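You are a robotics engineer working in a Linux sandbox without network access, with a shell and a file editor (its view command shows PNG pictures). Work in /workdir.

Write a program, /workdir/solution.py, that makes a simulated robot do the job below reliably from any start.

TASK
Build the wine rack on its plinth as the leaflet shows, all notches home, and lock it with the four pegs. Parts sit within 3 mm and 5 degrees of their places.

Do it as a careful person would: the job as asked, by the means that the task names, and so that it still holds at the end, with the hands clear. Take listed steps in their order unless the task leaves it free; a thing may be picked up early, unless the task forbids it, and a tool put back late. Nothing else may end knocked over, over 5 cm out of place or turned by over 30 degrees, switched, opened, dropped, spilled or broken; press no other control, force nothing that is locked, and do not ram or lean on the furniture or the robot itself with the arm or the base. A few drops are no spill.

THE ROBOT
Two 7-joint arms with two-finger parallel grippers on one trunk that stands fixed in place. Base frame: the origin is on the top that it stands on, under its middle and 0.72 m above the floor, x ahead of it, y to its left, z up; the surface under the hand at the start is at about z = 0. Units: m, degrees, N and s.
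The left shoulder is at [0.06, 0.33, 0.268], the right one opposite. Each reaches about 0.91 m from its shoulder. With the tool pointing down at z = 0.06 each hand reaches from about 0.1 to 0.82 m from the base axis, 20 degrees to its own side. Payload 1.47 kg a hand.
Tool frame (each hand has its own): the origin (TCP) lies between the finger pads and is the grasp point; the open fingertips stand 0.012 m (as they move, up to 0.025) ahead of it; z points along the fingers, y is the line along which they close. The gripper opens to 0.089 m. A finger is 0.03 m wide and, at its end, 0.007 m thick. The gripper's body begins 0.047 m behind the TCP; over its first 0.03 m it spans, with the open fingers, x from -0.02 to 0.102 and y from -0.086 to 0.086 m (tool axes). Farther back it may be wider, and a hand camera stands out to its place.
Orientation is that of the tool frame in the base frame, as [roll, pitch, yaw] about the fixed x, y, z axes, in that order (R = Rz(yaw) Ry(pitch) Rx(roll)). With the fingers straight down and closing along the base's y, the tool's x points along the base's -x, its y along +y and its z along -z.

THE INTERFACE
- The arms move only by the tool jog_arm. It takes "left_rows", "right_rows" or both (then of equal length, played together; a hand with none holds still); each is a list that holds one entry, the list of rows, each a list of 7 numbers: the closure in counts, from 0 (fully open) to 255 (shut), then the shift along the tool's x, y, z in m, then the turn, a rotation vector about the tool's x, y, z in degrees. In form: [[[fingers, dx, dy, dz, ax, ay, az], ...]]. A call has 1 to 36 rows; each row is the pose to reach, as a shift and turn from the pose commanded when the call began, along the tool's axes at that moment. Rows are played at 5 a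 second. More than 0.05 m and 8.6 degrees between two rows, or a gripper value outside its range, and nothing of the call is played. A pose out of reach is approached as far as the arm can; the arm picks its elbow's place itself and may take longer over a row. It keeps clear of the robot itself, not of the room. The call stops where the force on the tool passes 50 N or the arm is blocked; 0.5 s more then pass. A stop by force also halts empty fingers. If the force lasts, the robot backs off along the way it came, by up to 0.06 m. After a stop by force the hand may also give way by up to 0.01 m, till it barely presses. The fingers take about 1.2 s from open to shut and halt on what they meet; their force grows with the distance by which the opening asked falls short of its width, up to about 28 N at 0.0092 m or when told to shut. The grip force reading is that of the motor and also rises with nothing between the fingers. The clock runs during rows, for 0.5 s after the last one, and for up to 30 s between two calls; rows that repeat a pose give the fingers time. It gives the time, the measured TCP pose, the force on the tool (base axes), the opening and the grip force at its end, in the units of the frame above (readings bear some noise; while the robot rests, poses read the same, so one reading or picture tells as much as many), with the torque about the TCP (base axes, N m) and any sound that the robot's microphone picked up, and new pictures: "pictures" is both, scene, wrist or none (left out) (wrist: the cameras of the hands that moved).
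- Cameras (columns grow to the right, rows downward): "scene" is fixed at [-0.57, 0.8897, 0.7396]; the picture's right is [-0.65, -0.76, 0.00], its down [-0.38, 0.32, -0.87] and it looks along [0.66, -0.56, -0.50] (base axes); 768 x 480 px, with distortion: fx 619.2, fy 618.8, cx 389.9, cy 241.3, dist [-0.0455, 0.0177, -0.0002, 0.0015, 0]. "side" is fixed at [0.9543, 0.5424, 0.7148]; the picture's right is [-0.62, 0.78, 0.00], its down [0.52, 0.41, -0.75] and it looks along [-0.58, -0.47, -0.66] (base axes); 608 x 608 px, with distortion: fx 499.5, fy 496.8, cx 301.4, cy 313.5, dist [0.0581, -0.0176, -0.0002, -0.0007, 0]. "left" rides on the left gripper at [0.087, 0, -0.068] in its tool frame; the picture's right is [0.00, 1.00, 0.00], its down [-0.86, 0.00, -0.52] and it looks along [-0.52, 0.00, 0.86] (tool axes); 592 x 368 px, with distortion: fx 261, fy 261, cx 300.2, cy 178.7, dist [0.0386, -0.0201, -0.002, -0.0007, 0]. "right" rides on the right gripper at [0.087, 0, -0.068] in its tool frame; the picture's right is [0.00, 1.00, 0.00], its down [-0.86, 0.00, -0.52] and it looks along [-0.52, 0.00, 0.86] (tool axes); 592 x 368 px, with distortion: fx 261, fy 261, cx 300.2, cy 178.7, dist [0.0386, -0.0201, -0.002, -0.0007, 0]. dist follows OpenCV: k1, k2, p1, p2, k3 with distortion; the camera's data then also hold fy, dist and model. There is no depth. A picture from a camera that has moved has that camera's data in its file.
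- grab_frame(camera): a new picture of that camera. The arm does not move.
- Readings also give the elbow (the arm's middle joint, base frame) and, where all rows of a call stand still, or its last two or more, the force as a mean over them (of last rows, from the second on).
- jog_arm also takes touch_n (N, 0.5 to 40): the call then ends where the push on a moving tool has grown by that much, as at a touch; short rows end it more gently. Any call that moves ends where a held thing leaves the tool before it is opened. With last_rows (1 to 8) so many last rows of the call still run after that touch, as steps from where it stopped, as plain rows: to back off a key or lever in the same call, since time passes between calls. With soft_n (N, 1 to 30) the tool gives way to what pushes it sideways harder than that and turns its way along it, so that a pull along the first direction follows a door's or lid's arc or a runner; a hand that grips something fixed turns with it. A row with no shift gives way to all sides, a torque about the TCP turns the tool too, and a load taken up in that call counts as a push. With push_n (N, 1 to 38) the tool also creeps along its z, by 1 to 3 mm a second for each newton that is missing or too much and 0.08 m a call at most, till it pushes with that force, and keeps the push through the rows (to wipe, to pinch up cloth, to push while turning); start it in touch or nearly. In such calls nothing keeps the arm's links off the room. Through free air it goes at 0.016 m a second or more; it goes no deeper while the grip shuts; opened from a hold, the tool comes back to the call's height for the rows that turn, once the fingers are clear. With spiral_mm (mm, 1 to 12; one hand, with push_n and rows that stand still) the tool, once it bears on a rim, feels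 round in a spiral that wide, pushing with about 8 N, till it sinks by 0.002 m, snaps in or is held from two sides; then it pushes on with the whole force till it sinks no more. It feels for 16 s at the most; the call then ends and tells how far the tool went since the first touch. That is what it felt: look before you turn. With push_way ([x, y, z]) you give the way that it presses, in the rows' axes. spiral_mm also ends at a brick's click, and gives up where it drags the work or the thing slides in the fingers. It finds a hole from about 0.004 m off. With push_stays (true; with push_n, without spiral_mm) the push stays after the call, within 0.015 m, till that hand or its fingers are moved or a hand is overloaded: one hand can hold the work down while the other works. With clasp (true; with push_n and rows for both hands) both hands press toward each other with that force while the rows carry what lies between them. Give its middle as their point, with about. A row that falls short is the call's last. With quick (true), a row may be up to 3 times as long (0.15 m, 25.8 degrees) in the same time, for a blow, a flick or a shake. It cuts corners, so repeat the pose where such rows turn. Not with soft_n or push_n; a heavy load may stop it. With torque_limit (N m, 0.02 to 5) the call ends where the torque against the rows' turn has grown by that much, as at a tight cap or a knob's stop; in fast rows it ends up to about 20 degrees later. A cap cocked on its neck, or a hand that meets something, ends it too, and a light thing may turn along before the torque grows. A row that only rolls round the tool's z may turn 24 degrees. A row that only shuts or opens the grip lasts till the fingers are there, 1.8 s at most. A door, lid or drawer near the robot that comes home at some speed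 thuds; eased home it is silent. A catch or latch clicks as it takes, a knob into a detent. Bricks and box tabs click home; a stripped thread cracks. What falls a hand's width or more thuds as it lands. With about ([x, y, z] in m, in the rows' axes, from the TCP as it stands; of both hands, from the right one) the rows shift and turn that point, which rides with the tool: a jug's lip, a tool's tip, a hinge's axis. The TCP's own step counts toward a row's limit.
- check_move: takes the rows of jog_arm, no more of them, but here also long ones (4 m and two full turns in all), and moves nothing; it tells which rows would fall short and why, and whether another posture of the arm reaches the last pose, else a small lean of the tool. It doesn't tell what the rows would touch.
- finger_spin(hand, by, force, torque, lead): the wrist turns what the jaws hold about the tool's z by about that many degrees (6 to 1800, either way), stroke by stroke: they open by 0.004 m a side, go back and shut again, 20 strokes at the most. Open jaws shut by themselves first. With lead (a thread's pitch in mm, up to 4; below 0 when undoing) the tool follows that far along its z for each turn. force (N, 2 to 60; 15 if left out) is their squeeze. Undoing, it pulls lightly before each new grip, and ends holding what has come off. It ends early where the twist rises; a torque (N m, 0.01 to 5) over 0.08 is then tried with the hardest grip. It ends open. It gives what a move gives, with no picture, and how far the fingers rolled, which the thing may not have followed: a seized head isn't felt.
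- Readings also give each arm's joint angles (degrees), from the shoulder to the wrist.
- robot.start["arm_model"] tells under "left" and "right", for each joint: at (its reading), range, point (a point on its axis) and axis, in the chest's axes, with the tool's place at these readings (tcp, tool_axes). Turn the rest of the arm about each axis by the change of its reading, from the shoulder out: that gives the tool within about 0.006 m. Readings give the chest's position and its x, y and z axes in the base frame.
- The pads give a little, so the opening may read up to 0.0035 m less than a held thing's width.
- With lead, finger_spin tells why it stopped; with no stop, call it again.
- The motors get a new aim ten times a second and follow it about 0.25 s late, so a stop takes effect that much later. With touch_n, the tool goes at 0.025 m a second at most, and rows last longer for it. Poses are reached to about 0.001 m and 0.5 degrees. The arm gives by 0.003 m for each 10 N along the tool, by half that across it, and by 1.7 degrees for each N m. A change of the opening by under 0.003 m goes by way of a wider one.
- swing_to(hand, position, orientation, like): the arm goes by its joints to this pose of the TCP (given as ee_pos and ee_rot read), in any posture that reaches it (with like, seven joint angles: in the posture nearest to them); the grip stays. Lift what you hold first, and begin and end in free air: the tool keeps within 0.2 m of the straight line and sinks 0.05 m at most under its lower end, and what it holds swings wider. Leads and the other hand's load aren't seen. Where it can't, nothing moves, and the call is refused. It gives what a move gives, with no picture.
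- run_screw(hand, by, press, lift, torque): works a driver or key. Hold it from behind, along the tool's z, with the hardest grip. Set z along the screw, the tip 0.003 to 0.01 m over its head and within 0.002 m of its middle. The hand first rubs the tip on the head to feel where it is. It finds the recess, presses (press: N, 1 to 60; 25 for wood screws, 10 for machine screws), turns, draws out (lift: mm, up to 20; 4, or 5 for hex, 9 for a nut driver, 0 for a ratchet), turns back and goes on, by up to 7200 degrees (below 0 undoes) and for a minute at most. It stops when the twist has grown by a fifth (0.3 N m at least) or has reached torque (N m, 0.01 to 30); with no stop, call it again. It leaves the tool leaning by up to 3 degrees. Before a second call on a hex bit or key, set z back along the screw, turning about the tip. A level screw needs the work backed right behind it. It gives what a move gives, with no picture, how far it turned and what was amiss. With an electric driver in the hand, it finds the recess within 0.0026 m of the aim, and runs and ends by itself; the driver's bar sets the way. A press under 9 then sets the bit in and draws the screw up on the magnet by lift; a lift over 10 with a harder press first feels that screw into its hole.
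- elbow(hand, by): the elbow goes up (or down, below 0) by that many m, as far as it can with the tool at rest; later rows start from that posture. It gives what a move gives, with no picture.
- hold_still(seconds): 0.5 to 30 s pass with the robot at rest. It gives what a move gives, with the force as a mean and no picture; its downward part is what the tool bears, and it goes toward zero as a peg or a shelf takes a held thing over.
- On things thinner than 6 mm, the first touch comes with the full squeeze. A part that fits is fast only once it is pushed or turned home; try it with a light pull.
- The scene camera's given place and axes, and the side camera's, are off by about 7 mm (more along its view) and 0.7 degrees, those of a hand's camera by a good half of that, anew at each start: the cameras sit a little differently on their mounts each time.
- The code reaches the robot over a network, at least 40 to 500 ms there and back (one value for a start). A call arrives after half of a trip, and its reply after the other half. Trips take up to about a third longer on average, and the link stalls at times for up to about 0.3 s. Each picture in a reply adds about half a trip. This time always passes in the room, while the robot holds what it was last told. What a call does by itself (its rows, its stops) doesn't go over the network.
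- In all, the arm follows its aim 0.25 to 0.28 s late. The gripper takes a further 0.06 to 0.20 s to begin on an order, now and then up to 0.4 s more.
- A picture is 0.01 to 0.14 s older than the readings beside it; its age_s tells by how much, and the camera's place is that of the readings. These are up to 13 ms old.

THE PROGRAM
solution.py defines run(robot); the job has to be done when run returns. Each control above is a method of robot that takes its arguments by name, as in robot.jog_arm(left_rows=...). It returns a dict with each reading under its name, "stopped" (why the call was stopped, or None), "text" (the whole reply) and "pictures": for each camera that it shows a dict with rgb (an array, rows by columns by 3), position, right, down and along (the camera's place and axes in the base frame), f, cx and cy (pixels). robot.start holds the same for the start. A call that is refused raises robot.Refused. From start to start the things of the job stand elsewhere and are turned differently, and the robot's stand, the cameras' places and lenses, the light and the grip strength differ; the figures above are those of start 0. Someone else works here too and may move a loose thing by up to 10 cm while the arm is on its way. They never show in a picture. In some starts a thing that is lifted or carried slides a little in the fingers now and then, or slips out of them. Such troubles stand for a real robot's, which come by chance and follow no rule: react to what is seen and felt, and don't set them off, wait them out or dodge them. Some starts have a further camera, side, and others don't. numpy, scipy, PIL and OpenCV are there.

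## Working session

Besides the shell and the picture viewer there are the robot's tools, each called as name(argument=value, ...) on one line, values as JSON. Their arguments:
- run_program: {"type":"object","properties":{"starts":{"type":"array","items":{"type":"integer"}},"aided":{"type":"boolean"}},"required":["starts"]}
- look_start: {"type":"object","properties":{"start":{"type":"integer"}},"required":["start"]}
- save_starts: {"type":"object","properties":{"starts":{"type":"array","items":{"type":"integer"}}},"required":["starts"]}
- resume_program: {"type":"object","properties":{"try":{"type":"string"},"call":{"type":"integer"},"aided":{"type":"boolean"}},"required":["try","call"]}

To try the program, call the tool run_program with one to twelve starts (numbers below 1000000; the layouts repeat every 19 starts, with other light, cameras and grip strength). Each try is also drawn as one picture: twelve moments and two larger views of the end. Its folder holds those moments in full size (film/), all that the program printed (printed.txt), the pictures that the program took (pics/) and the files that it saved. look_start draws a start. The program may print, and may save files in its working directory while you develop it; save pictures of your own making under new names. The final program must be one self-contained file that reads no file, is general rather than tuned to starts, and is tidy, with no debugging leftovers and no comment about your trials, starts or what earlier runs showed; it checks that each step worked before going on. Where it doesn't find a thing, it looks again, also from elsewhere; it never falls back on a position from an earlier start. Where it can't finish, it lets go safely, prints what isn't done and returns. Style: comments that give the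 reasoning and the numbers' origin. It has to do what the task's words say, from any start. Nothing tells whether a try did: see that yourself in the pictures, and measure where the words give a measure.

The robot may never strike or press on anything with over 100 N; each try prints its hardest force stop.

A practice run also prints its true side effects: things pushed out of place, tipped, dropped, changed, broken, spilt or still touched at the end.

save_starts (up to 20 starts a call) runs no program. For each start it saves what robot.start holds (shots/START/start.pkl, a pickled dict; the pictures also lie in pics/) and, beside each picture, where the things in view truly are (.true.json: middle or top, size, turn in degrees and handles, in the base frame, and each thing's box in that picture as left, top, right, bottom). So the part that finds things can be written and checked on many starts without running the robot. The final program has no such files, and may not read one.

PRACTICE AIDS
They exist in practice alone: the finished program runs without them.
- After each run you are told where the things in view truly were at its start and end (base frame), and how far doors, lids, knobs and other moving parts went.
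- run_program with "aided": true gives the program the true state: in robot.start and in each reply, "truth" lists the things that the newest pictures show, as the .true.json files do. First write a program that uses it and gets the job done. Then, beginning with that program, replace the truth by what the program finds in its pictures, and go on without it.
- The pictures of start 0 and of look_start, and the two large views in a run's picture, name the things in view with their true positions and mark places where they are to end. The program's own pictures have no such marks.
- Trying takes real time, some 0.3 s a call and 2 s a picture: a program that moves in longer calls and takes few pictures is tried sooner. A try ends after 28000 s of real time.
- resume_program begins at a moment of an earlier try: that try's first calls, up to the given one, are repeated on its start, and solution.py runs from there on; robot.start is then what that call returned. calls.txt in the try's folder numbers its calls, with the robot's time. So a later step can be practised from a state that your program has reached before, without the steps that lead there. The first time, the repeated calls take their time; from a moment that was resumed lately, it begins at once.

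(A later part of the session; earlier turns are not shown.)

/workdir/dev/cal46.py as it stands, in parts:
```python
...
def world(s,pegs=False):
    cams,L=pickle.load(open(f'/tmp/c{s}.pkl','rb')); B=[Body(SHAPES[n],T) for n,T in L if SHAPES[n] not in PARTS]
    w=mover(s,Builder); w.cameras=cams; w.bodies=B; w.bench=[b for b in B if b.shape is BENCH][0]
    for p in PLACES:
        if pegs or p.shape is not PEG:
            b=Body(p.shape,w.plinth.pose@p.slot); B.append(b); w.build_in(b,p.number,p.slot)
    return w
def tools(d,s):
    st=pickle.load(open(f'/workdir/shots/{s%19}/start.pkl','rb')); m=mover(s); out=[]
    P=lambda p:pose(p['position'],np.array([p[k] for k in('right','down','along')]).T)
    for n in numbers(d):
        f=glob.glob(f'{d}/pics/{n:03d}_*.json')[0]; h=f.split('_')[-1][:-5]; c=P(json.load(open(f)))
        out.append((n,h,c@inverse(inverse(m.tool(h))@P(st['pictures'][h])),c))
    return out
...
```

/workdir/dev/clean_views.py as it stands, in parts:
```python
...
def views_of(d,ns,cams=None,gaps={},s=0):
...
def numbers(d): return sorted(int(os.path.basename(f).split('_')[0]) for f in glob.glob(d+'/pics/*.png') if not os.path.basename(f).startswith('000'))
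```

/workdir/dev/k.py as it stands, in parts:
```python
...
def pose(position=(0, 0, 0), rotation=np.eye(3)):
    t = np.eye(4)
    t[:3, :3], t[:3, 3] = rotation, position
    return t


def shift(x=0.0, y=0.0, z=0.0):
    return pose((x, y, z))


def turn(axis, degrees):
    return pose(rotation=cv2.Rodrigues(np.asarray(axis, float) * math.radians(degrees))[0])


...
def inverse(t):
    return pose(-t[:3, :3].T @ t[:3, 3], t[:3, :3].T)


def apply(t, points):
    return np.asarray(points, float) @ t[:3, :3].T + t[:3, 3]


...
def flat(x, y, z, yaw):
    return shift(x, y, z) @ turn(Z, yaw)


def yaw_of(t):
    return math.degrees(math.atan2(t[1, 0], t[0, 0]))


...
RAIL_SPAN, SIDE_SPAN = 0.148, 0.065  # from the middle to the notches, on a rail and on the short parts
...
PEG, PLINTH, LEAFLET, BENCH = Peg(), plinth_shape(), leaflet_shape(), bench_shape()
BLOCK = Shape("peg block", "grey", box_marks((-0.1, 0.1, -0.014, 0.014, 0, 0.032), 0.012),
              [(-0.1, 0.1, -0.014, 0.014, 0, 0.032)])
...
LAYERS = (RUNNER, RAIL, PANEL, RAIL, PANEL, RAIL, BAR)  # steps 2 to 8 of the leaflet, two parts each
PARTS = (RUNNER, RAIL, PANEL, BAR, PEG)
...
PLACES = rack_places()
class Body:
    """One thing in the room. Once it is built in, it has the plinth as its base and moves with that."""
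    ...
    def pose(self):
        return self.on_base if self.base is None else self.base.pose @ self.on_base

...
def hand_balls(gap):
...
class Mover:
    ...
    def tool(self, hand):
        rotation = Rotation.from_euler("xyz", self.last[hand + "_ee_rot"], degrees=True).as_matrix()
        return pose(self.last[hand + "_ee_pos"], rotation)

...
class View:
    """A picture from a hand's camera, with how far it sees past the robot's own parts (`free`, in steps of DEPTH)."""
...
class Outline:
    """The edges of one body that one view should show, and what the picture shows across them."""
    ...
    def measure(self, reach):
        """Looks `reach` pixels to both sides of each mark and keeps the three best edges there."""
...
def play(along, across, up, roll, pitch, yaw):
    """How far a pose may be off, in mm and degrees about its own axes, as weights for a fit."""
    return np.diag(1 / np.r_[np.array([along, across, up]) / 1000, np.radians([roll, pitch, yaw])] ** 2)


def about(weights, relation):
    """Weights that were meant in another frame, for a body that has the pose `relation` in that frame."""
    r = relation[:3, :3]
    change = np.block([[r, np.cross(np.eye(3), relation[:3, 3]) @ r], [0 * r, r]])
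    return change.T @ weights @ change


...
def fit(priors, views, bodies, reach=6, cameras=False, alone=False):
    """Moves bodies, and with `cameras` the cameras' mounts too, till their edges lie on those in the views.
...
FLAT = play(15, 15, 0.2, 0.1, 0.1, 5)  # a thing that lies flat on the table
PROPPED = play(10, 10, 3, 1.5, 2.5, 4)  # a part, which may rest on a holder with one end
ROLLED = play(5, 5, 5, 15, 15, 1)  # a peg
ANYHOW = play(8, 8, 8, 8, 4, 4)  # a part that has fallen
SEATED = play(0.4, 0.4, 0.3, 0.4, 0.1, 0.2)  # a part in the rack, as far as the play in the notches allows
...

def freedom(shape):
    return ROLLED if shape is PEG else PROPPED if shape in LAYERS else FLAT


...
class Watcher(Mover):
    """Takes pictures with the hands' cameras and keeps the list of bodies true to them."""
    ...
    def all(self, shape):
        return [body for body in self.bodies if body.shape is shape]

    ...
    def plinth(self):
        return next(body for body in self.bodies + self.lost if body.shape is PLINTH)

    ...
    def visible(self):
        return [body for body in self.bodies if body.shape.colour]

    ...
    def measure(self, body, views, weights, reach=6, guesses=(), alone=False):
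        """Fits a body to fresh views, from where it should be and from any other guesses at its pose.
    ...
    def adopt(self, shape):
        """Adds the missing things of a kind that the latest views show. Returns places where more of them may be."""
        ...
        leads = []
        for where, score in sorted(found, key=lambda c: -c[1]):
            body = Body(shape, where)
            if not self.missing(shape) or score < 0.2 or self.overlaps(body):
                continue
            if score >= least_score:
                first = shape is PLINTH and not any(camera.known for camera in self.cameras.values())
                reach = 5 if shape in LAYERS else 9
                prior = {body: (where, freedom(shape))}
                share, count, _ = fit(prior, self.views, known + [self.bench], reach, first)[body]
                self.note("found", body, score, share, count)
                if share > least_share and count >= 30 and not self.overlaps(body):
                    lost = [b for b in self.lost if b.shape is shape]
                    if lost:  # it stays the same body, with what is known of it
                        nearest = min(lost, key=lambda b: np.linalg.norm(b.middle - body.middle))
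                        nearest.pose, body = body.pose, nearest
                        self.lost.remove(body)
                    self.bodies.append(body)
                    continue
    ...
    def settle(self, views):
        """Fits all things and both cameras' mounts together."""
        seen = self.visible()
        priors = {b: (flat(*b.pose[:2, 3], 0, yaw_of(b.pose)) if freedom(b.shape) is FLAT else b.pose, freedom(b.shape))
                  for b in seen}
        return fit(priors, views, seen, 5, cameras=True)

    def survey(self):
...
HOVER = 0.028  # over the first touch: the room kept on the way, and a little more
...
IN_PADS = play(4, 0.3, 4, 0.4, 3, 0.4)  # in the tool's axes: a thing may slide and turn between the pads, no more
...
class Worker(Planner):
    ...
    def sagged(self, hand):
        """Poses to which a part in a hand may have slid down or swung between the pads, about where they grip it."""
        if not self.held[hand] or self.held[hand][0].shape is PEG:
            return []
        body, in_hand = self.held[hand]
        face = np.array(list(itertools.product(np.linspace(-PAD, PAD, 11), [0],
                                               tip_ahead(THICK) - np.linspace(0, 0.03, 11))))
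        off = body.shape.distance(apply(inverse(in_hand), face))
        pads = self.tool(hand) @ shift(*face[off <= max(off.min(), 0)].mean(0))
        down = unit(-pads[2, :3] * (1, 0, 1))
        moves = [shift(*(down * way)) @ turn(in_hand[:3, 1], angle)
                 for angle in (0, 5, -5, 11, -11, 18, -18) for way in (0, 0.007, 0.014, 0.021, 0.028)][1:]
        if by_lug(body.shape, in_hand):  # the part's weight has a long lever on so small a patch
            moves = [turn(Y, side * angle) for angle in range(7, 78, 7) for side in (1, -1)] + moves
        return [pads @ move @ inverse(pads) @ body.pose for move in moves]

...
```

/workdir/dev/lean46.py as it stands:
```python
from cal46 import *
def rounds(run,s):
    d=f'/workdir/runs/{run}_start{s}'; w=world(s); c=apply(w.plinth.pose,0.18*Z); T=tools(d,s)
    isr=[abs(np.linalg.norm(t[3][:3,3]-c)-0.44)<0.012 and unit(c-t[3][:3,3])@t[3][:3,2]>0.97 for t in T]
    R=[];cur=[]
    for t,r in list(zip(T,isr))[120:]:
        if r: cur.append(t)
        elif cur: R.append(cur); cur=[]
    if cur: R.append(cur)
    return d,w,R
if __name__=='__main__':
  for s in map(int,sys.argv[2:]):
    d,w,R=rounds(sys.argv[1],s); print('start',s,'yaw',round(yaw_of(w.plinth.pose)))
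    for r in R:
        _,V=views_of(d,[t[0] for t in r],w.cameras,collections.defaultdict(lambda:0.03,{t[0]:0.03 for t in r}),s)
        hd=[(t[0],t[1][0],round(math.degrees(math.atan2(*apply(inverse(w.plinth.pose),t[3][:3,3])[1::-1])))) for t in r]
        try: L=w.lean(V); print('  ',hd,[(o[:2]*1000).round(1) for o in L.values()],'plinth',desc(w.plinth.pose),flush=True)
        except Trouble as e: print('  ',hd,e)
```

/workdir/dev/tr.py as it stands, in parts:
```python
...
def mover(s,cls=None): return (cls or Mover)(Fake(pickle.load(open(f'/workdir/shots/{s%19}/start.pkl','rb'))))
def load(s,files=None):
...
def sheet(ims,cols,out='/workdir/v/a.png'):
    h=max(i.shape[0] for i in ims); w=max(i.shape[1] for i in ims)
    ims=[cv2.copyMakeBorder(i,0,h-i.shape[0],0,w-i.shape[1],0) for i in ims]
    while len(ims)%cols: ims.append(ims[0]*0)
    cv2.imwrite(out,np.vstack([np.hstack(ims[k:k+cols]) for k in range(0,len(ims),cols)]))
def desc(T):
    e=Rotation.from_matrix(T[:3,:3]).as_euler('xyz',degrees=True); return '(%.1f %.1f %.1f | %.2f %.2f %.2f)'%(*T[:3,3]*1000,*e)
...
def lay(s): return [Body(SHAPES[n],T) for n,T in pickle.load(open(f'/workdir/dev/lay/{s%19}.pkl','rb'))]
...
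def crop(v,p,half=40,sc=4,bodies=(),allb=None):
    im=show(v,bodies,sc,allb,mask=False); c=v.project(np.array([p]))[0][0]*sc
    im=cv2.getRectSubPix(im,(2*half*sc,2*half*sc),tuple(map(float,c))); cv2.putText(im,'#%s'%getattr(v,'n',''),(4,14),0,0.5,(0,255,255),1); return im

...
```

View /workdir/v/a.png

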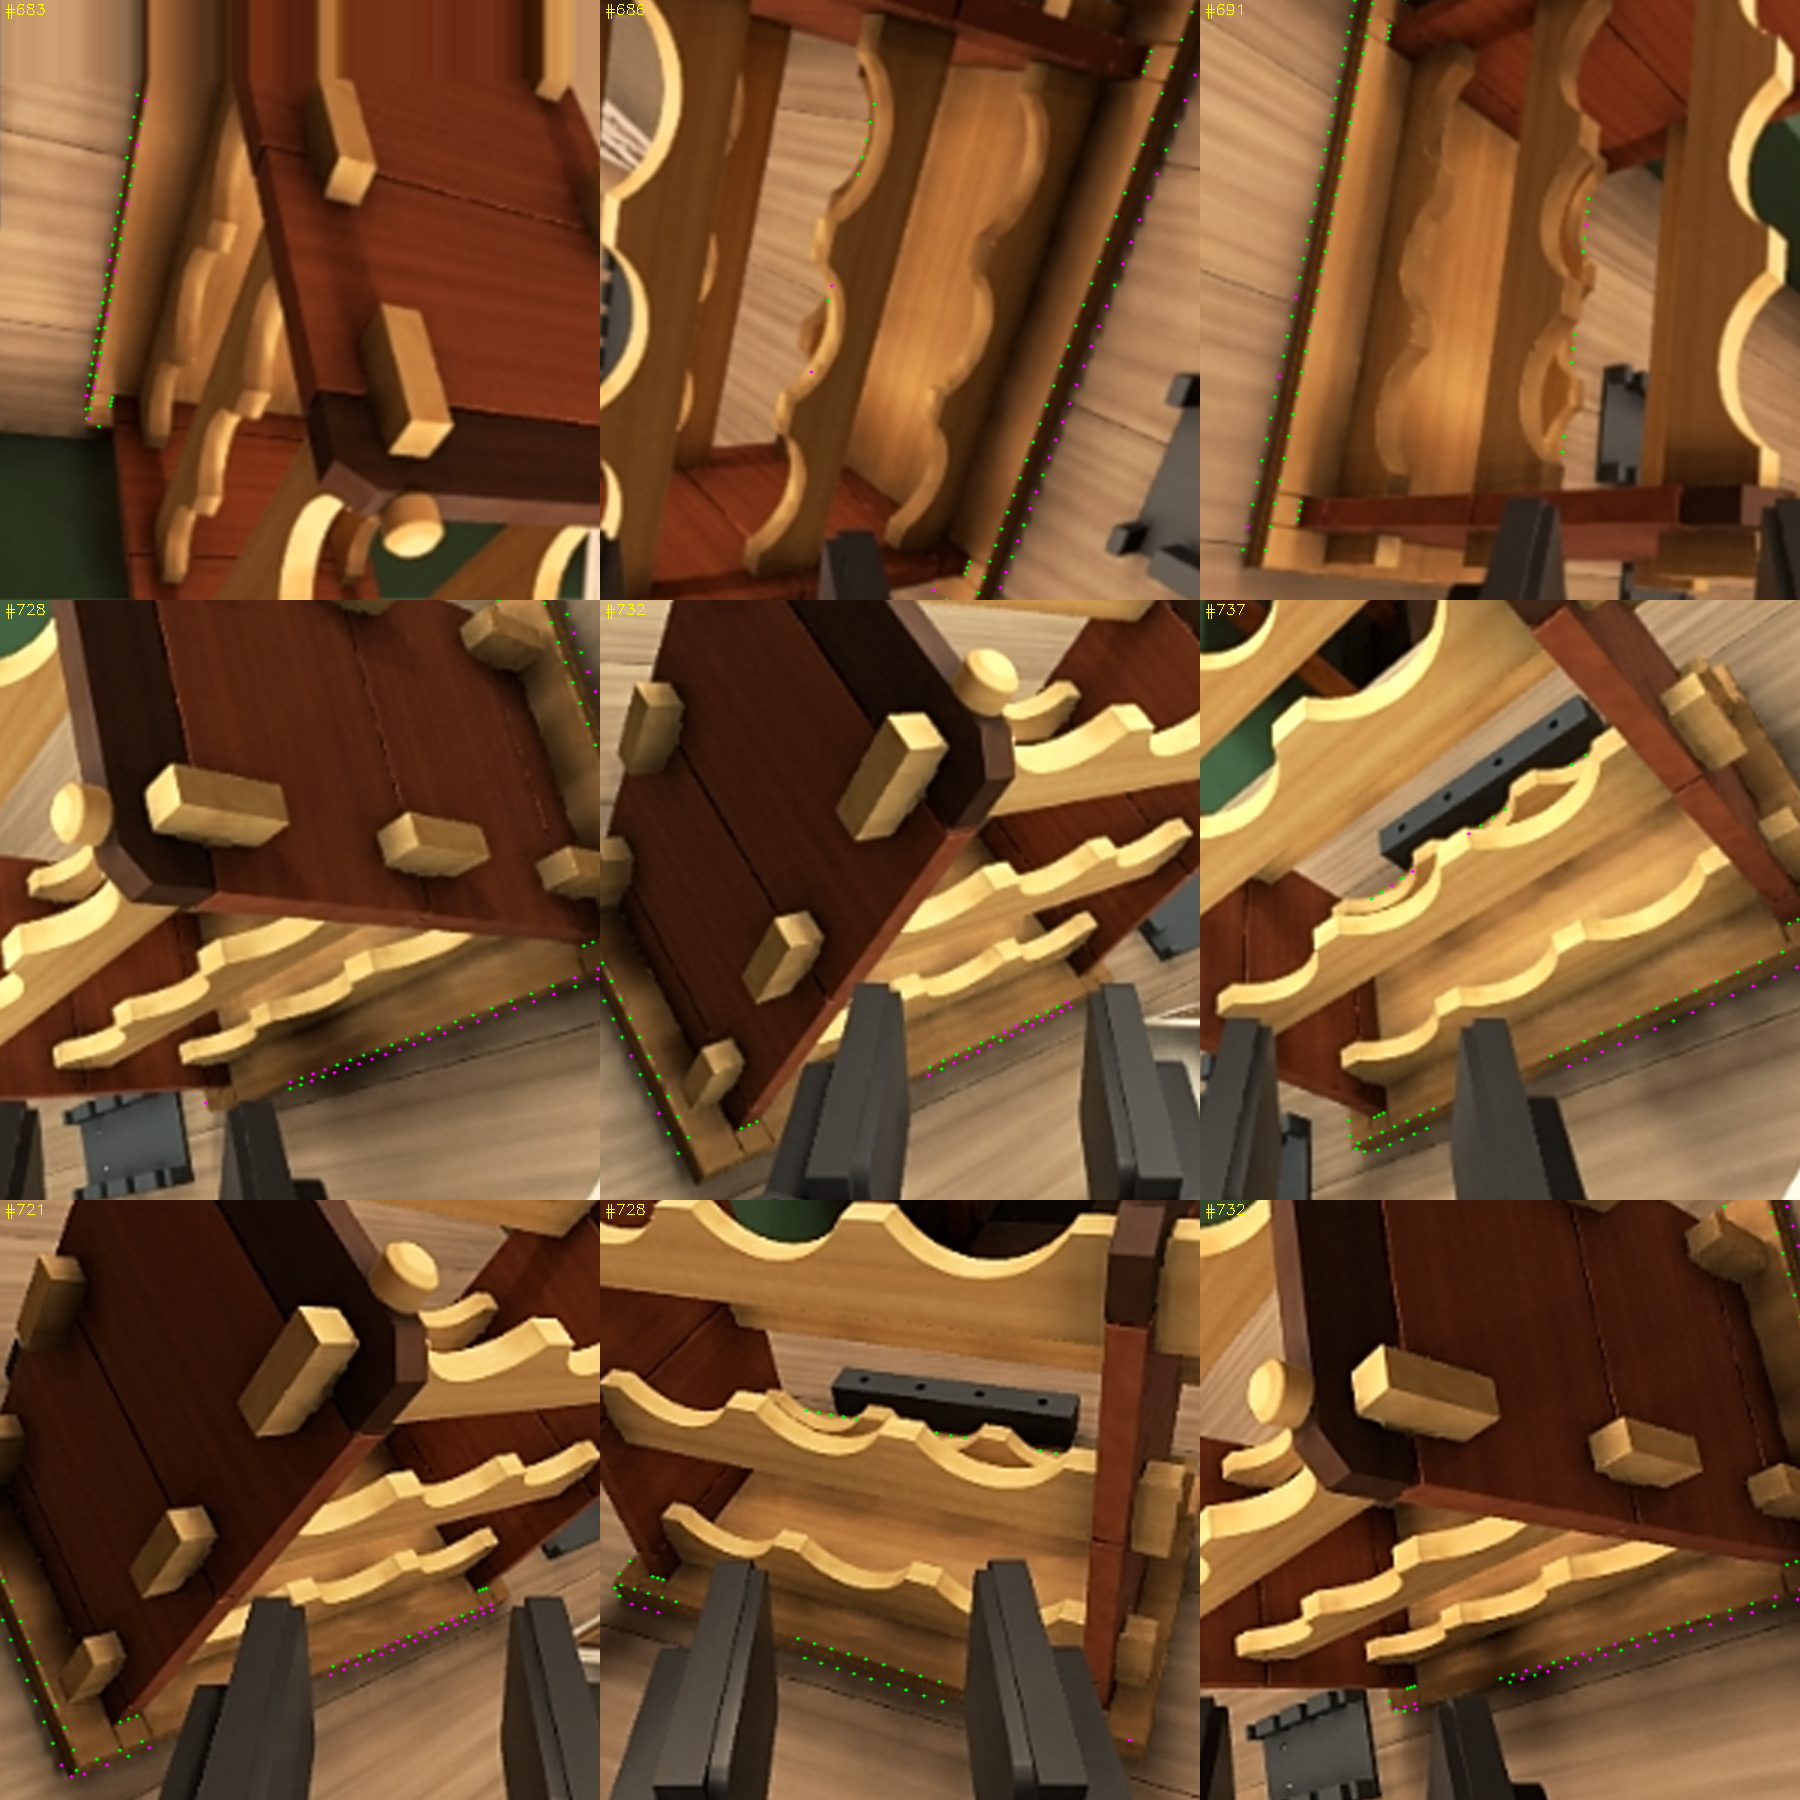

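```bash
cd /workdir/dev && cat > pl46b.py <<'EOF'
from lean46 import *
for s in map(int,sys.argv[1:]):
    d,w,R=rounds('046',s); S=w.plinth.pose; L=lambda z:flat(*S[:2,3],z,yaw_of(S))
    allV=[]
    for r in R[:4]+[None]:
        if r: _,V=views_of(d,[t[0] for t in r],w.cameras,{t[0]:0.03 for t in r},s); allV+=V
        else: V=allV[:8]
        out=[]
        for z,W in ((0,play(3,3,1,.01,.01,.5)),(0,play(3,3,.01,.01,.01,.5)),(-0.0005,play(3,3,.01,.01,.01,.5))):
            w.plinth.pose=L(z); w.measure(w.plinth,V,W,alone=True); e=inverse(L(0))@w.plinth.pose
            out.append('u%+.1f v%+.1f,%+.1f z%+.1f'%(e[0,3]*1e3,*(apply(e,np.outer((-1,1),RAIL_SPAN*X))[:,1]*1e3),e[2,3]*1e3))
        w.plinth.pose=L(0); es=[]
        for rail in [w.built[p.number] for p in PLACES if p.layer==len(LAYERS)-2]:
            pl=rail.pose; w.measure(rail,V,play(3,3,1,.01,.01,.5)); es.append(inverse(L(0))@rail.pose@inverse(pl)@L(0)); rail.pose=pl
        e=np.mean(es,0)
        print(s,len(V),' | '.join(out),'|| top vs survey u%+.1f v%+.1f,%+.1f z%+.1f'%(e[0,3]*1e3,*(apply(e,np.outer((-1,1),RAIL_SPAN*X))[:,1]*1e3),e[2,3]*1e3),flush=True)
EOF
export OMP_NUM_THREADS=1 OPENBLAS_NUM_THREADS=1; (python3 pl46b.py 119 120 121 122 123 > /tmp/o1 2>&1 & python3 pl46b.py 124 125 126 128 129 130 > /tmp/o2 2>&1; wait); cat /tmp/o1 /tmp/o2
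```

```text
119 4 u+0.2 v-0.5,+0.3 z+0.3 | u+0.2 v-0.5,+0.4 z+0.0 | u+0.3 v-0.5,+0.4 z-0.5 || top vs survey u+0.5 v-0.1,-1.9 z-0.3
119 4 u-0.2 v-0.3,+0.4 z+0.2 | u-0.1 v-0.3,+0.4 z+0.0 | u+0.0 v-0.5,+0.3 z-0.5 || top vs survey u+0.1 v-0.2,-0.8 z-0.3
119 8 u-0.0 v-0.3,+0.4 z+0.2 | u+0.0 v-0.4,+0.4 z+0.0 | u+0.1 v-0.5,+0.4 z-0.5 || top vs survey u+0.3 v-0.2,-1.3 z-0.3
120 3 u+0.7 v-0.2,-0.0 z+0.1 | u+0.6 v-0.2,-0.1 z+0.0 | u+0.4 v-0.3,-0.2 z-0.5 || top vs survey u+0.3 v-2.4,-1.0 z-0.2
120 3 u+0.3 v-0.0,+0.1 z-0.0 | u+0.3 v-0.0,+0.1 z+0.0 | u+0.2 v-0.0,+0.1 z-0.5 || top vs survey u+0.1 v-0.9,-0.5 z-0.4
120 6 u+0.6 v-0.1,-0.0 z+0.1 | u+0.6 v-0.1,-0.1 z+0.0 | u+0.4 v-0.1,-0.1 z-0.5 || top vs survey u+0.2 v-1.8,-0.7 z-0.3
121 3 u-0.1 v-0.6,-0.2 z-0.7 | u-0.1 v-0.4,+0.1 z-0.0 | u-0.1 v-0.5,-0.1 z-0.5 || top vs survey u-1.8 v-0.6,-0.4 z-0.5
121 3 u+0.2 v+0.2,+0.7 z-0.1 | u+0.2 v+0.2,+0.7 z-0.0 | u+0.2 v+0.1,+0.8 z-0.5 || top vs survey u-1.2 v-0.8,-0.1 z-0.2
121 3 u-0.2 v-0.5,+0.0 z-0.6 | u-0.2 v-0.5,+0.1 z-0.0 | u-0.2 v-0.6,+0.0 z-0.5 || top vs survey u-1.3 v-1.0,-0.1 z-0.4
121 3 u+0.2 v+0.2,+0.7 z-0.4 | u+0.3 v+0.3,+0.6 z-0.0 | u+0.2 v+0.2,+0.8 z-0.5 || top vs survey u-0.9 v-0.8,+0.4 z-0.4
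121 8 u-0.0 v-0.2,+0.5 z-0.3 | u-0.0 v-0.1,+0.5 z-0.0 | u-0.0 v-0.3,+0.5 z-0.5 || top vs survey u-1.5 v-0.7,-0.2 z-0.3
122 3 u+0.5 v-1.1,-0.3 z-0.4 | u+0.5 v-0.8,-0.1 z-0.0 | u+0.5 v-1.1,-0.3 z-0.5 || top vs survey u-1.5 v-1.0,-0.8 z-0.3
122 3 u+0.7 v+0.3,+0.6 z+0.2 | u+0.7 v+0.2,+0.7 z+0.0 | u+0.7 v+0.1,+0.8 z-0.5 || top vs survey u-0.8 v-0.9,-0.8 z-0.1
122 3 u+0.7 v-1.2,-0.6 z-0.8 | u+0.7 v-0.6,-0.1 z-0.0 | u+0.7 v-1.0,-0.4 z-0.5 || top vs survey u-0.6 v-1.1,+0.1 z-0.3
122 3 u+0.7 v-0.1,+0.1 z-0.3 | u+0.7 v+0.0,+0.1 z-0.0 | u+0.7 v+0.0,+0.2 z-0.5 || top vs survey u-0.4 v-1.1,-0.3 z-0.3
122 8 u+0.7 v+0.1,+0.4 z+0.0 | u+0.6 v+0.1,+0.5 z-0.0 | u+0.6 v-0.1,+0.4 z-0.5 || top vs survey u-1.1 v-0.9,-0.5 z-0.3
123 4 u-0.6 v-0.4,-0.5 z+0.1 | u-0.5 v-0.5,-0.6 z-0.0 | u-0.4 v-0.6,-0.8 z-0.5 || top vs survey u+1.1 v-1.3,-0.4 z-0.5
123 4 u-0.4 v-0.4,-0.6 z-0.3 | u-0.6 v-0.4,-0.5 z-0.0 | u-0.4 v-0.5,-0.7 z-0.5 || top vs survey u+1.4 v-1.4,-0.6 z-0.4
123 4 u-0.5 v-0.3,-0.5 z+0.1 | u-0.4 v-0.4,-0.6 z-0.0 | u-0.3 v-0.6,-0.7 z-0.5 || top vs survey u+0.8 v-1.2,-1.1 z-0.7
123 8 u-0.5 v-0.4,-0.6 z-0.2 | u-0.6 v-0.4,-0.6 z-0.0 | u-0.4 v-0.6,-0.7 z-0.5 || top vs survey u+1.3 v-1.3,-0.5 z-0.4
124 3 u+0.2 v+0.5,+0.1 z+0.7 | u+0.1 v+0.4,+0.3 z+0.0 | u+0.0 v+0.4,+0.5 z-0.5 || top vs survey u-1.8 v+0.7,+1.2 z+0.0
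124 3 u-0.2 v-0.2,-0.3 z+0.0 | u-0.2 v-0.2,-0.3 z+0.0 | u-0.0 v-0.4,-0.3 z-0.5 || top vs survey u-1.1 v+0.2,+0.9 z-0.1
124 6 u-0.4 v+0.2,-0.1 z+0.6 | u-0.2 v-0.0,+0.0 z+0.0 | u-0.0 v-0.2,+0.1 z-0.5 || top vs survey u-1.5 v+0.6,+1.0 z-0.0
125 4 u-0.0 v+0.1,+0.0 z-0.0 | u-0.0 v+0.1,-0.0 z-0.0 | u-0.0 v+0.1,-0.0 z-0.5 || top vs survey u-0.5 v-0.8,-0.4 z-0.3
125 4 u-0.3 v-0.3,+0.1 z+0.2 | u-0.3 v-0.3,+0.1 z+0.0 | u-0.2 v-0.1,+0.2 z-0.5 || top vs survey u-0.8 v-0.5,+0.1 z-0.4
125 8 u-0.1 v-0.1,+0.1 z+0.0 | u-0.1 v-0.1,+0.1 z+0.0 | u-0.1 v-0.0,+0.1 z-0.5 || top vs survey u-0.6 v-0.7,-0.2 z-0.4
126 3 u-0.2 v+0.5,+1.3 z-0.9 | u-0.1 v+0.4,+1.0 z-0.0 | u-0.1 v+0.4,+1.2 z-0.5 || top vs survey u+0.3 v-1.0,-1.6 z-0.3
126 3 u-0.2 v-0.1,+0.3 z-1.1 | u-0.0 v-0.1,-0.1 z-0.0 | u-0.1 v-0.1,+0.1 z-0.5 || top vs survey u+0.2 v-1.0,-1.3 z-0.6
126 6 u-0.2 v+0.1,+0.7 z-1.0 | u-0.2 v+0.0,+0.3 z-0.0 | u-0.2 v+0.1,+0.5 z-0.5 || top vs survey u+0.3 v-1.0,-1.4 z-0.4
128 4 u-0.0 v-0.0,-0.4 z+0.4 | u+0.0 v-0.1,-0.3 z+0.0 | u+0.1 v-0.1,-0.4 z-0.5 || top vs survey u-0.3 v+0.0,-0.4 z-0.4
128 4 u-0.0 v-0.0,-0.4 z+0.4 | u+0.0 v-0.1,-0.3 z+0.0 | u+0.1 v-0.1,-0.4 z-0.5 || top vs survey u-0.3 v+0.0,-0.4 z-0.4
129 3 u-1.0 v-0.1,-0.2 z+0.1 | u-1.1 v-0.1,-0.2 z+0.0 | u-1.0 v-0.1,-0.2 z-0.5 || top vs survey u-1.9 v+1.7,+1.4 z-0.1
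129 3 u-1.0 v-0.1,-0.2 z+0.1 | u-1.1 v-0.1,-0.2 z+0.0 | u-1.0 v-0.1,-0.2 z-0.5 || top vs survey u-1.9 v+1.7,+1.4 z-0.1
130 3 u+0.3 v+0.8,+0.5 z-1.7 | u+0.1 v-0.9,+0.1 z-0.0 | u+0.2 v-1.1,-0.1 z-0.5 || top vs survey u-1.0 v+1.8,+1.5 z-1.0
130 3 u+0.4 v-0.2,+0.2 z-0.8 | u+0.4 v-0.0,+0.3 z-0.0 | u+0.4 v-0.1,+0.3 z-0.5 || top vs survey u-0.8 v+2.1,+1.7 z-0.4
130 3 u-0.0 v+0.6,+0.3 z-1.8 | u+0.1 v-0.1,+0.2 z-0.0 | u+0.1 v-0.4,+0.0 z-0.5 || top vs survey u-0.6 v+1.5,+1.4 z-1.0
130 3 u+0.6 v-0.2,+0.3 z-0.6 | u+0.6 v+0.0,+0.3 z-0.0 | u+0.6 v-0.2,+0.3 z-0.5 || top vs survey u-0.9 v+1.9,+1.4 z-0.4
130 8 u+0.1 v+0.4,+0.3 z-1.7 | u+0.3 v-0.5,+0.2 z-0.0 | u+0.2 v-0.5,+0.1 z-0.5 || top vs survey u-0.8 v+1.9,+1.5 z-0.8
```

```bash
cd /workdir/dev && cat > t127c.py <<'EOF'
from cal46 import *
s=127; d=f'/workdir/runs/046_start{s}'; N=numbers(d)
cams,L=pickle.load(open(f'/tmp/c{s}.pkl','rb')); B=[Body(SHAPES[n],T) for n,T in L if n!='peg']
w=mover(s,Builder); w.cameras=cams; w.bodies=B; w.bench=[b for b in B if b.shape is BENCH][0]
_,S=views_of(d,N[:24],cams,s=s)
tilt=lambda p:round(math.degrees(math.acos(min(1,p.pose[2,2]))),1)
w.views=S[:19]; w.adopt(PEG); print([(desc(p.pose),tilt(p)) for p in w.all(PEG)])
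p=max(w.all(PEG),key=lambda b:b.pose[2,3]); print('in block',desc(inverse(w.all(BLOCK)[0].pose)@p.pose),BLOCK.high)
w.settle(S); print(desc(p.pose),tilt(p))
ims=[crop(v,apply(p.pose,-0.005*Z),22,6,[p],B) for v in S if len(Outline(v,p,B).marks)>8]
sheet(ims[:12],6)
EOF
python3 t127c.py; sed -n '/def line(/,/def slide/p;/def step(/,/def /p;/def jog(/,/def step/p' ../src/40_motion.py | head -120
```

```text
[('(199.6 313.2 8.4 | -84.45 0.01 -103.49)', 84.5), ('(149.5 218.3 8.1 | -86.65 0.38 134.78)', 86.6), ('(122.7 -13.0 9.4 | -83.94 -0.18 -60.29)', 83.9), ('(212.4 75.0 43.2 | 16.36 3.41 90.75)', 16.7)]
in block (74.8 -2.1 43.2 | 16.35 3.39 -179.28) [0.1   0.014 0.032]
(212.7 76.5 43.4 | 15.40 -5.40 88.22) 16.3
    def jog(self, hand, changes, **options):
        """Plays changes of the tool's pose (twists from where the call begins). Returns why it ended early, or None."""
        rows = [[self.counts[hand], *v[:3].tolist(), *np.degrees(v[3:]).tolist()] for v in changes]
        self.record(self.robot.jog_arm(**{hand + "_rows": [rows]}, **options))
        return self.last["stopped"] or ("out of reach" if "out of reach" in self.last["text"] else None)

    def step(self, hand, change=np.eye(4), gap=None, pace=0.03, rest=0, **options):
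    def step(self, hand, change=np.eye(4), gap=None, pace=0.03, rest=0, **options):
        """Moves the tool straight by a change of pose in its own axes, `pace` metres to a row."""
        if gap is not None:
            self.counts[hand] = counts_for(gap)
        v = untwist(change)
        rows = max(np.linalg.norm(v[:3]) / pace, np.linalg.norm(v[3:]) / math.radians(6), 1)
        count = min(36 - rest, math.ceil(rows))  # a call takes 36 rows, of up to 8.6 degrees each
        return self.jog(hand, [v * min(i, count) / count for i in range(1, count + rest + 1)], **options)

    def line(self, hand, target, **options):
    def line(self, hand, target, **options):
        """The same, to a pose. Counting from the measured pose takes out the arm's own lasting error."""
        return self.step(hand, inverse(self.tool(hand)) @ target, **options)

    def slide(self, hand, way, **options):
```

View /workdir/v/a.png

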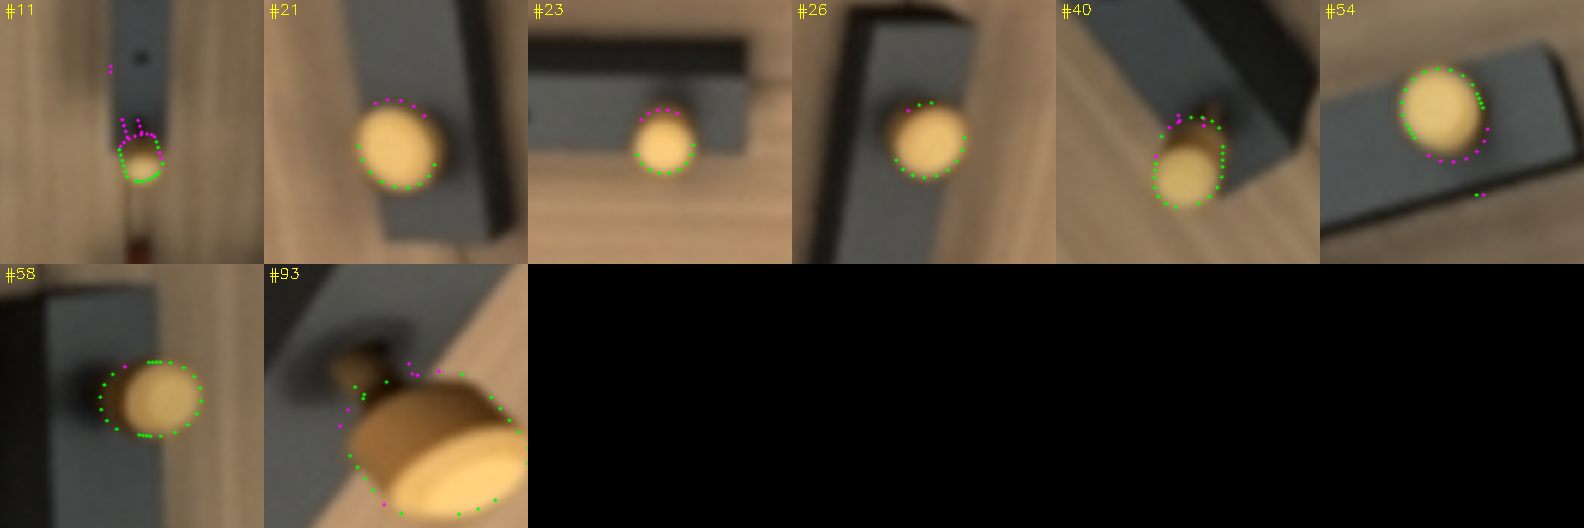

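```bash
cd /workdir && grep -n "freedom(" src/*.py; python3 - <<'EOF'
import re
def sub(f,a,b):
    s=open(f).read(); assert s.count(a)==1,(f,a,s.count(a)); open(f,'w').write(s.replace(a,b))
f='src/60_watch.py'
sub(f,'''ROLLED = play(5, 5, 5, 15, 15, 1)  # a peg
''','''ROLLED = play(5, 5, 5, 15, 15, 1)  # a peg that lies or leans
IN_HOLE = play(5, 5, 5, 1, 1, 1)  # a peg that stands in the block
''')
sub(f,'''def freedom(shape):
    return ROLLED if shape is PEG else PROPPED if shape in LAYERS else FLAT
''','''def prior_for(body):
    """The pose toward which a fit draws a thing that has just been found, and the weights of that pull."""
    (x, y, z), yaw = body.pose[:3, 3], yaw_of(body.pose)
    if body.shape not in PARTS:
        return flat(x, y, 0, yaw), FLAT
    if body.shape is PEG and body.pose[2, 2] > 0.9:  # only a hole holds it so, and hides the shaft that shows its lean
        return flat(x, y, z, yaw), IN_HOLE
    return body.pose, ROLLED if body.shape is PEG else PROPPED
''')
sub(f,'''                prior = {body: (where, freedom(shape))}
                share, count, _ = fit(prior, self.views, known + [self.bench], reach, first)[body]
''','''                share, count, _ = fit({body: prior_for(body)}, self.views, known + [self.bench], reach, first)[body]
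''')
sub(f,'''        seen = self.visible()
        priors = {b: (flat(*b.pose[:2, 3], 0, yaw_of(b.pose)) if freedom(b.shape) is FLAT else b.pose, freedom(b.shape))
                  for b in seen}
        return fit(priors, views, seen, 5, cameras=True)
''','''        return fit({body: prior_for(body) for body in self.visible()}, views, self.visible(), 5, cameras=True)
''')
f='src/80_work.py'
sub(f,'''        """Poses to which a part in a hand may have slid down or swung between the pads, about where they grip it."""
        if not self.held[hand] or self.held[hand][0].shape is PEG:
            return []
        body, in_hand = self.held[hand]
''','''        """Poses to which a thing in a hand may have slid down or swung between the pads, about where they grip it."""
        if not self.held[hand]:
            return []
        body, in_hand = self.held[hand]
        if body.shape is PEG:
            head = self.tool(hand) @ shift(*apply(in_hand, 0.006 * Z))
            return [head @ turn(Y, side * angle) @ inverse(head) @ body.pose
                    for angle in range(6, 37, 6) for side in (1, -1)]
''')
EOF
cat src/[0-8]*.py > dev/k.py; cd dev; python3 t127c.py; python3 - <<'EOF'
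from tr import *
print([(s,round(b.pose[2,2],2)) for s in range(19) for b in lay(s) if b.shape is PEG and abs(b.pose[2,2])>0.3])
EOF
cat > peg46.py <<'EOF'
from cal46 import *
def peg_cases(run,s):
    d=f'/workdir/runs/{run}_start{s}'; w=world(s); T=tools(d,s); out=[]
    for a,b in zip(T[60:],T[61:]):
        if b[0]==a[0]+1 and a[1]!=b[1]:
            for p in PLACES:
                if p.shape is PEG:
                    hov=shift(z=p.entry+HOVER)@w.plinth.pose@p.slot; inh=inverse(b[2])@hov; c=apply(inh,0.006*Z)
                    if abs(c[1])<0.004 and abs(c[0])<0.018 and 0.005<c[2]<0.03 and abs(inh[1,2])<0.15:
                        inh[1,3]-=c[1]; out.append((a,b,p,inh))
    return d,w,out
def case_views(d,w,s,a,b):
    _,V=views_of(d,[a[0],b[0]],w.cameras,{a[0]:0.03,b[0]:0.018},s)
    hb=hand_balls(0.018); v=V[0]; balls=np.c_[apply(V[1].tool,hb[:,:3]),hb[:,3]]
    p=json.load(open(f'{d}/pics/{a[0]:03d}_{a[1]}.json')); p['rgb']=v.rgb
    u=View(p,v.camera,v.tool,0.03,balls); u.rgb=v.rgb; u.n=v.n; u.hand=v.hand
    return [u,V[1]]
if __name__=='__main__':
  for s in map(int,sys.argv[2:]):
    d,w,C=peg_cases(sys.argv[1],s); P0=w.plinth.pose
    for a,b,p,inh in C:
        V=case_views(d,w,s,a,b); hand=b[1]; w.tool=lambda h:V[1].tool
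        peg=Body(PEG,V[1].tool@inh); w.bodies.append(peg); res=[]; notes=[]
        Watcher.note=lambda s_,*x:notes.append(x[2:5])
        for ang in (0,9,-9,16,-16,27,-27):
            c=shift(*apply(inh,0.006*Z)); h=c@turn(Y,ang)@inverse(c)@inh; peg.pose=V[1].tool@h; w.held[hand]=peg,h
            W,G=about(IN_PADS,h),w.sagged(hand)
            w.measure(peg,V[:1],W,12,G); ok=w.measure(peg,V,W,5) or w.measure(peg,V,W,9,G)
            res.append((ok,apply(inverse(V[1].tool)@peg.pose,-0.04*Z),notes[-1],notes[-2]))
        w.bodies.remove(peg)
        print(s,b[0],'moved %.1f'%(1e3*np.linalg.norm(res[0][1]-apply(inh,-0.04*Z))),'%.2f/%d/%.2f'%res[0][3],'%.2f/%d/%.2f'%res[0][2],' '.join('%s%.1f'%('' if r[0] else str(r[0])[0],1e3*np.linalg.norm(r[1]-res[0][1])) for r in res),flush=True)
EOF
export OMP_NUM_THREADS=1 OPENBLAS_NUM_THREADS=1; (python3 peg46.py 046 119 120 121 122 123 124 > /tmp/o1 2>&1 & python3 peg46.py 046 125 126 127 128 129 130 > /tmp/o2 2>&1; wait); cat /tmp/o1 /tmp/o2
```

```text
src/60_watch.py:13:def freedom(shape):
src/60_watch.py:211:                prior = {body: (where, freedom(shape))}
src/60_watch.py:242:        priors = {b: (flat(*b.pose[:2, 3], 0, yaw_of(b.pose)) if freedom(b.shape) is FLAT else b.pose, freedom(b.shape))
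[('(199.6 313.2 8.4 | -84.45 0.01 -103.49)', 84.5), ('(149.5 218.3 8.1 | -86.65 0.38 134.78)', 86.6), ('(122.7 -13.0 9.4 | -83.94 -0.18 -60.29)', 83.9), ('(215.0 75.3 43.5 | 0.21 0.05 90.00)', 0.2)]
in block (74.4 0.4 43.5 | 0.21 0.03 179.97) [0.1   0.014 0.032]
(214.8 75.3 44.1 | 0.35 0.43 90.01) 0.6
[(12, np.float64(0.88)), (13, np.float64(1.0)), (16, np.float64(0.95))]
119 522 moved 1.3 0.66/17/0.60 0.59/53/0.52 0.0 0.5 0.6 1.0 0.7 0.7 0.6
119 558 moved 2.0 0.76/24/0.62 0.65/63/0.53 0.0 0.2 0.1 0.2 0.1 0.1 0.1
119 632 moved 4.9 0.08/13/0.12 0.78/28/0.70 0.0 4.9 6.4 10.7 14.0 0.1 0.2
119 684 moved 0.8 0.42/24/0.38 0.68/36/0.55 0.0 6.1 7.0 2.0 11.6 2.3 31.2
120 545 moved 1.5 0.84/17/0.74 0.75/49/0.70 0.0 0.1 0.1 0.3 0.1 0.1 0.1
120 575 moved 2.1 0.79/18/0.73 0.75/49/0.67 0.0 0.1 0.3 0.1 0.2 0.1 0.1
120 609 moved 5.2 0.80/20/0.70 0.71/48/0.58 0.0 0.4 0.4 0.6 0.3 0.5 0.4
120 654 moved 1.6 0.81/20/0.59 0.72/53/0.63 0.0 0.2 0.1 0.3 0.2 0.3 0.1
121 525 moved 3.3 0.78/18/0.73 0.75/47/0.69 0.0 0.2 0.2 0.1 0.1 0.1 0.1
121 555 moved 2.1 0.86/11/0.76 0.82/19/0.76 0.0 0.9 0.3 0.4 0.4 0.3 0.3
121 585 moved 28.2 0.45/36/0.40 0.43/41/0.35 0.0 29.3 27.8 28.9 29.0 27.8 28.7
121 617 moved 1.1 0.67/31/0.59 0.69/71/0.57 0.0 0.1 0.0 0.1 0.1 0.1 0.1
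122 605 moved 1.7 0.78/21/0.73 0.63/54/0.45 0.0 0.2 0.4 0.1 0.1 0.2 0.4
122 636 moved 1.0 0.77/17/0.60 0.66/48/0.60 0.0 0.1 0.1 0.1 0.1 0.0 0.1
122 668 moved 2.0 0.77/17/0.72 0.73/50/0.66 0.0 0.2 0.1 0.1 0.2 0.1 0.2
122 705 moved 1.6 0.63/28/0.55 0.63/69/0.54 0.0 0.3 0.1 0.0 0.1 0.4 0.1
123 554 moved 2.1 0.81/18/0.69 0.65/54/0.49 0.0 0.1 0.1 0.1 0.1 0.1 0.0
123 584 moved 2.3 0.76/19/0.70 0.62/46/0.41 0.0 0.6 0.4 0.6 0.5 1.0 0.3
123 614 moved 1.3 0.65/19/0.45 0.49/58/0.46 0.0 0.4 0.4 0.4 0.3 0.2 0.4
123 664 moved 1.9 0.60/21/0.49 0.67/52/0.60 0.0 0.1 0.1 0.1 0.1 0.1 0.1
124 570 moved 1.6 0.81/18/0.74 0.73/46/0.68 0.0 0.1 0.1 0.0 0.1 0.1 0.1
124 604 moved 3.4 0.68/17/0.57 0.64/52/0.62 0.0 0.8 0.3 0.4 0.2 0.7 0.5
124 679 moved 1.8 0.77/19/0.59 0.66/56/0.56 0.0 0.2 0.2 0.0 0.0 0.1 0.2
125 623 moved 1.4 0.78/17/0.71 0.71/44/0.68 0.0 0.1 0.5 0.2 0.2 0.1 0.1
125 656 moved 6.5 0.49/45/0.22 0.65/39/0.63 0.0 0.6 1.0 8.5 1.1 1.0 0.9
125 688 moved 1.5 0.71/24/0.61 0.64/69/0.61 0.0 0.0 0.1 0.0 0.1 0.0 0.1
125 730 moved 1.9 0.75/32/0.52 0.71/71/0.61 0.0 0.1 0.1 0.1 0.1 0.1 0.0
126 603 moved 1.9 0.82/20/0.77 0.71/55/0.61 0.0 0.3 0.3 0.1 0.3 0.3 0.3
126 638 moved 1.6 0.85/17/0.73 0.73/53/0.61 0.0 0.1 0.1 0.0 0.0 0.1 0.1
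126 673 moved 2.3 0.81/18/0.74 0.71/53/0.62 0.0 0.7 0.4 0.4 0.1 0.7 0.4
126 704 moved 6.3 0.53/31/0.50 0.56/74/0.50 0.0 6.8 6.8 2.9 6.8 6.8 3.2
127 567 moved 10.4 0.83/21/0.73 0.68/56/0.57 0.0 0.1 0.2 0.8 0.3 0.2 0.1
127 590 moved 0.0 0.05/77/0.05 0.08/80/0.06 F0.0 F7.2 F7.2 F12.8 F12.8 F21.5 F21.5
127 781 moved 2.8 0.75/20/0.71 0.67/46/0.64 0.0 0.1 0.8 0.2 0.5 0.2 0.2
127 819 moved 1.6 0.39/29/0.40 0.48/58/0.44 0.0 0.7 0.7 0.7 0.6 0.6 0.6
128 571 moved 3.0 0.64/20/0.60 0.62/50/0.43 0.0 0.6 1.1 0.0 1.2 1.5 0.5
128 600 moved 1.3 0.80/18/0.60 0.72/48/0.66 0.0 0.1 0.1 0.1 0.1 0.1 0.1
128 634 moved 1.4 0.69/27/0.66 0.67/38/0.59 0.0 0.0 0.1 0.1 0.1 0.1 0.1
128 686 moved 1.1 0.79/18/0.63 0.65/50/0.57 0.0 0.2 0.2 0.0 0.1 0.2 0.2
129 546 moved 4.3 0.80/17/0.73 0.71/51/0.58 0.0 0.8 0.1 0.5 0.6 0.1 0.1
129 581 moved 1.2 0.82/14/0.67 0.69/45/0.62 0.0 0.1 0.2 0.1 0.3 0.1 0.2
129 615 moved 6.5 0.76/30/0.64 0.66/72/0.50 0.0 0.3 0.1 0.2 0.2 0.1 0.0
129 660 moved 2.3 0.58/32/0.37 0.63/74/0.60 0.0 0.0 0.1 0.1 0.2 0.1 0.1
130 634 moved 1.6 0.81/19/0.64 0.73/53/0.70 0.0 0.1 0.1 0.1 0.1 0.1 0.1
130 669 moved 1.8 0.72/17/0.60 0.73/52/0.69 0.0 0.1 0.1 0.1 0.1 0.1 0.5
130 709 moved 0.4 0.80/18/0.74 0.72/46/0.61 0.0 0.1 0.1 0.1 0.0 0.1 0.1
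130 741 moved 2.3 0.76/12/0.67 0.60/46/0.56 0.0 0.2 2.5 0.2 0.4 0.3 0.3
```

```bash
cd /workdir/dev && cat > peg46b.py <<'EOF'
from peg46 import *
ims=[]
for s,n in ((119,632),(119,684),(121,585),(125,656),(126,704),(127,819)):
    d,w,C=peg_cases('046',s)
    a,b,p,inh=[c for c in C if c[1][0]==n][0]; V=case_views(d,w,s,a,b); peg=Body(PEG,V[1].tool@inh); w.bodies.append(peg)
    print(s,n,inh[:3,2].round(2),apply(inh,0.006*Z).round(4))
    ims+=[crop(v,apply(peg.pose,-0.015*Z),h,sc,[peg],w.bodies) for v,h,sc in zip(V,(40,66),(5,3))]
sheet(ims,4)
EOF
python3 peg46b.py
```

```text
119 632 [ 0.96  0.01 -0.28] [ 0.0039 -0.      0.022 ]
119 684 [-1.   -0.    0.08] [-0.0018  0.      0.0239]
121 585 [ 0.95  0.02 -0.33] [ 0.0038 -0.      0.0212]
125 656 [ 1.   -0.   -0.08] [0.0005 0.     0.0158]
126 704 [ 0.96 -0.    0.27] [-0.0069 -0.      0.0215]
127 819 [ 0.96  0.01 -0.27] [0.0059 0.     0.025 ]
```

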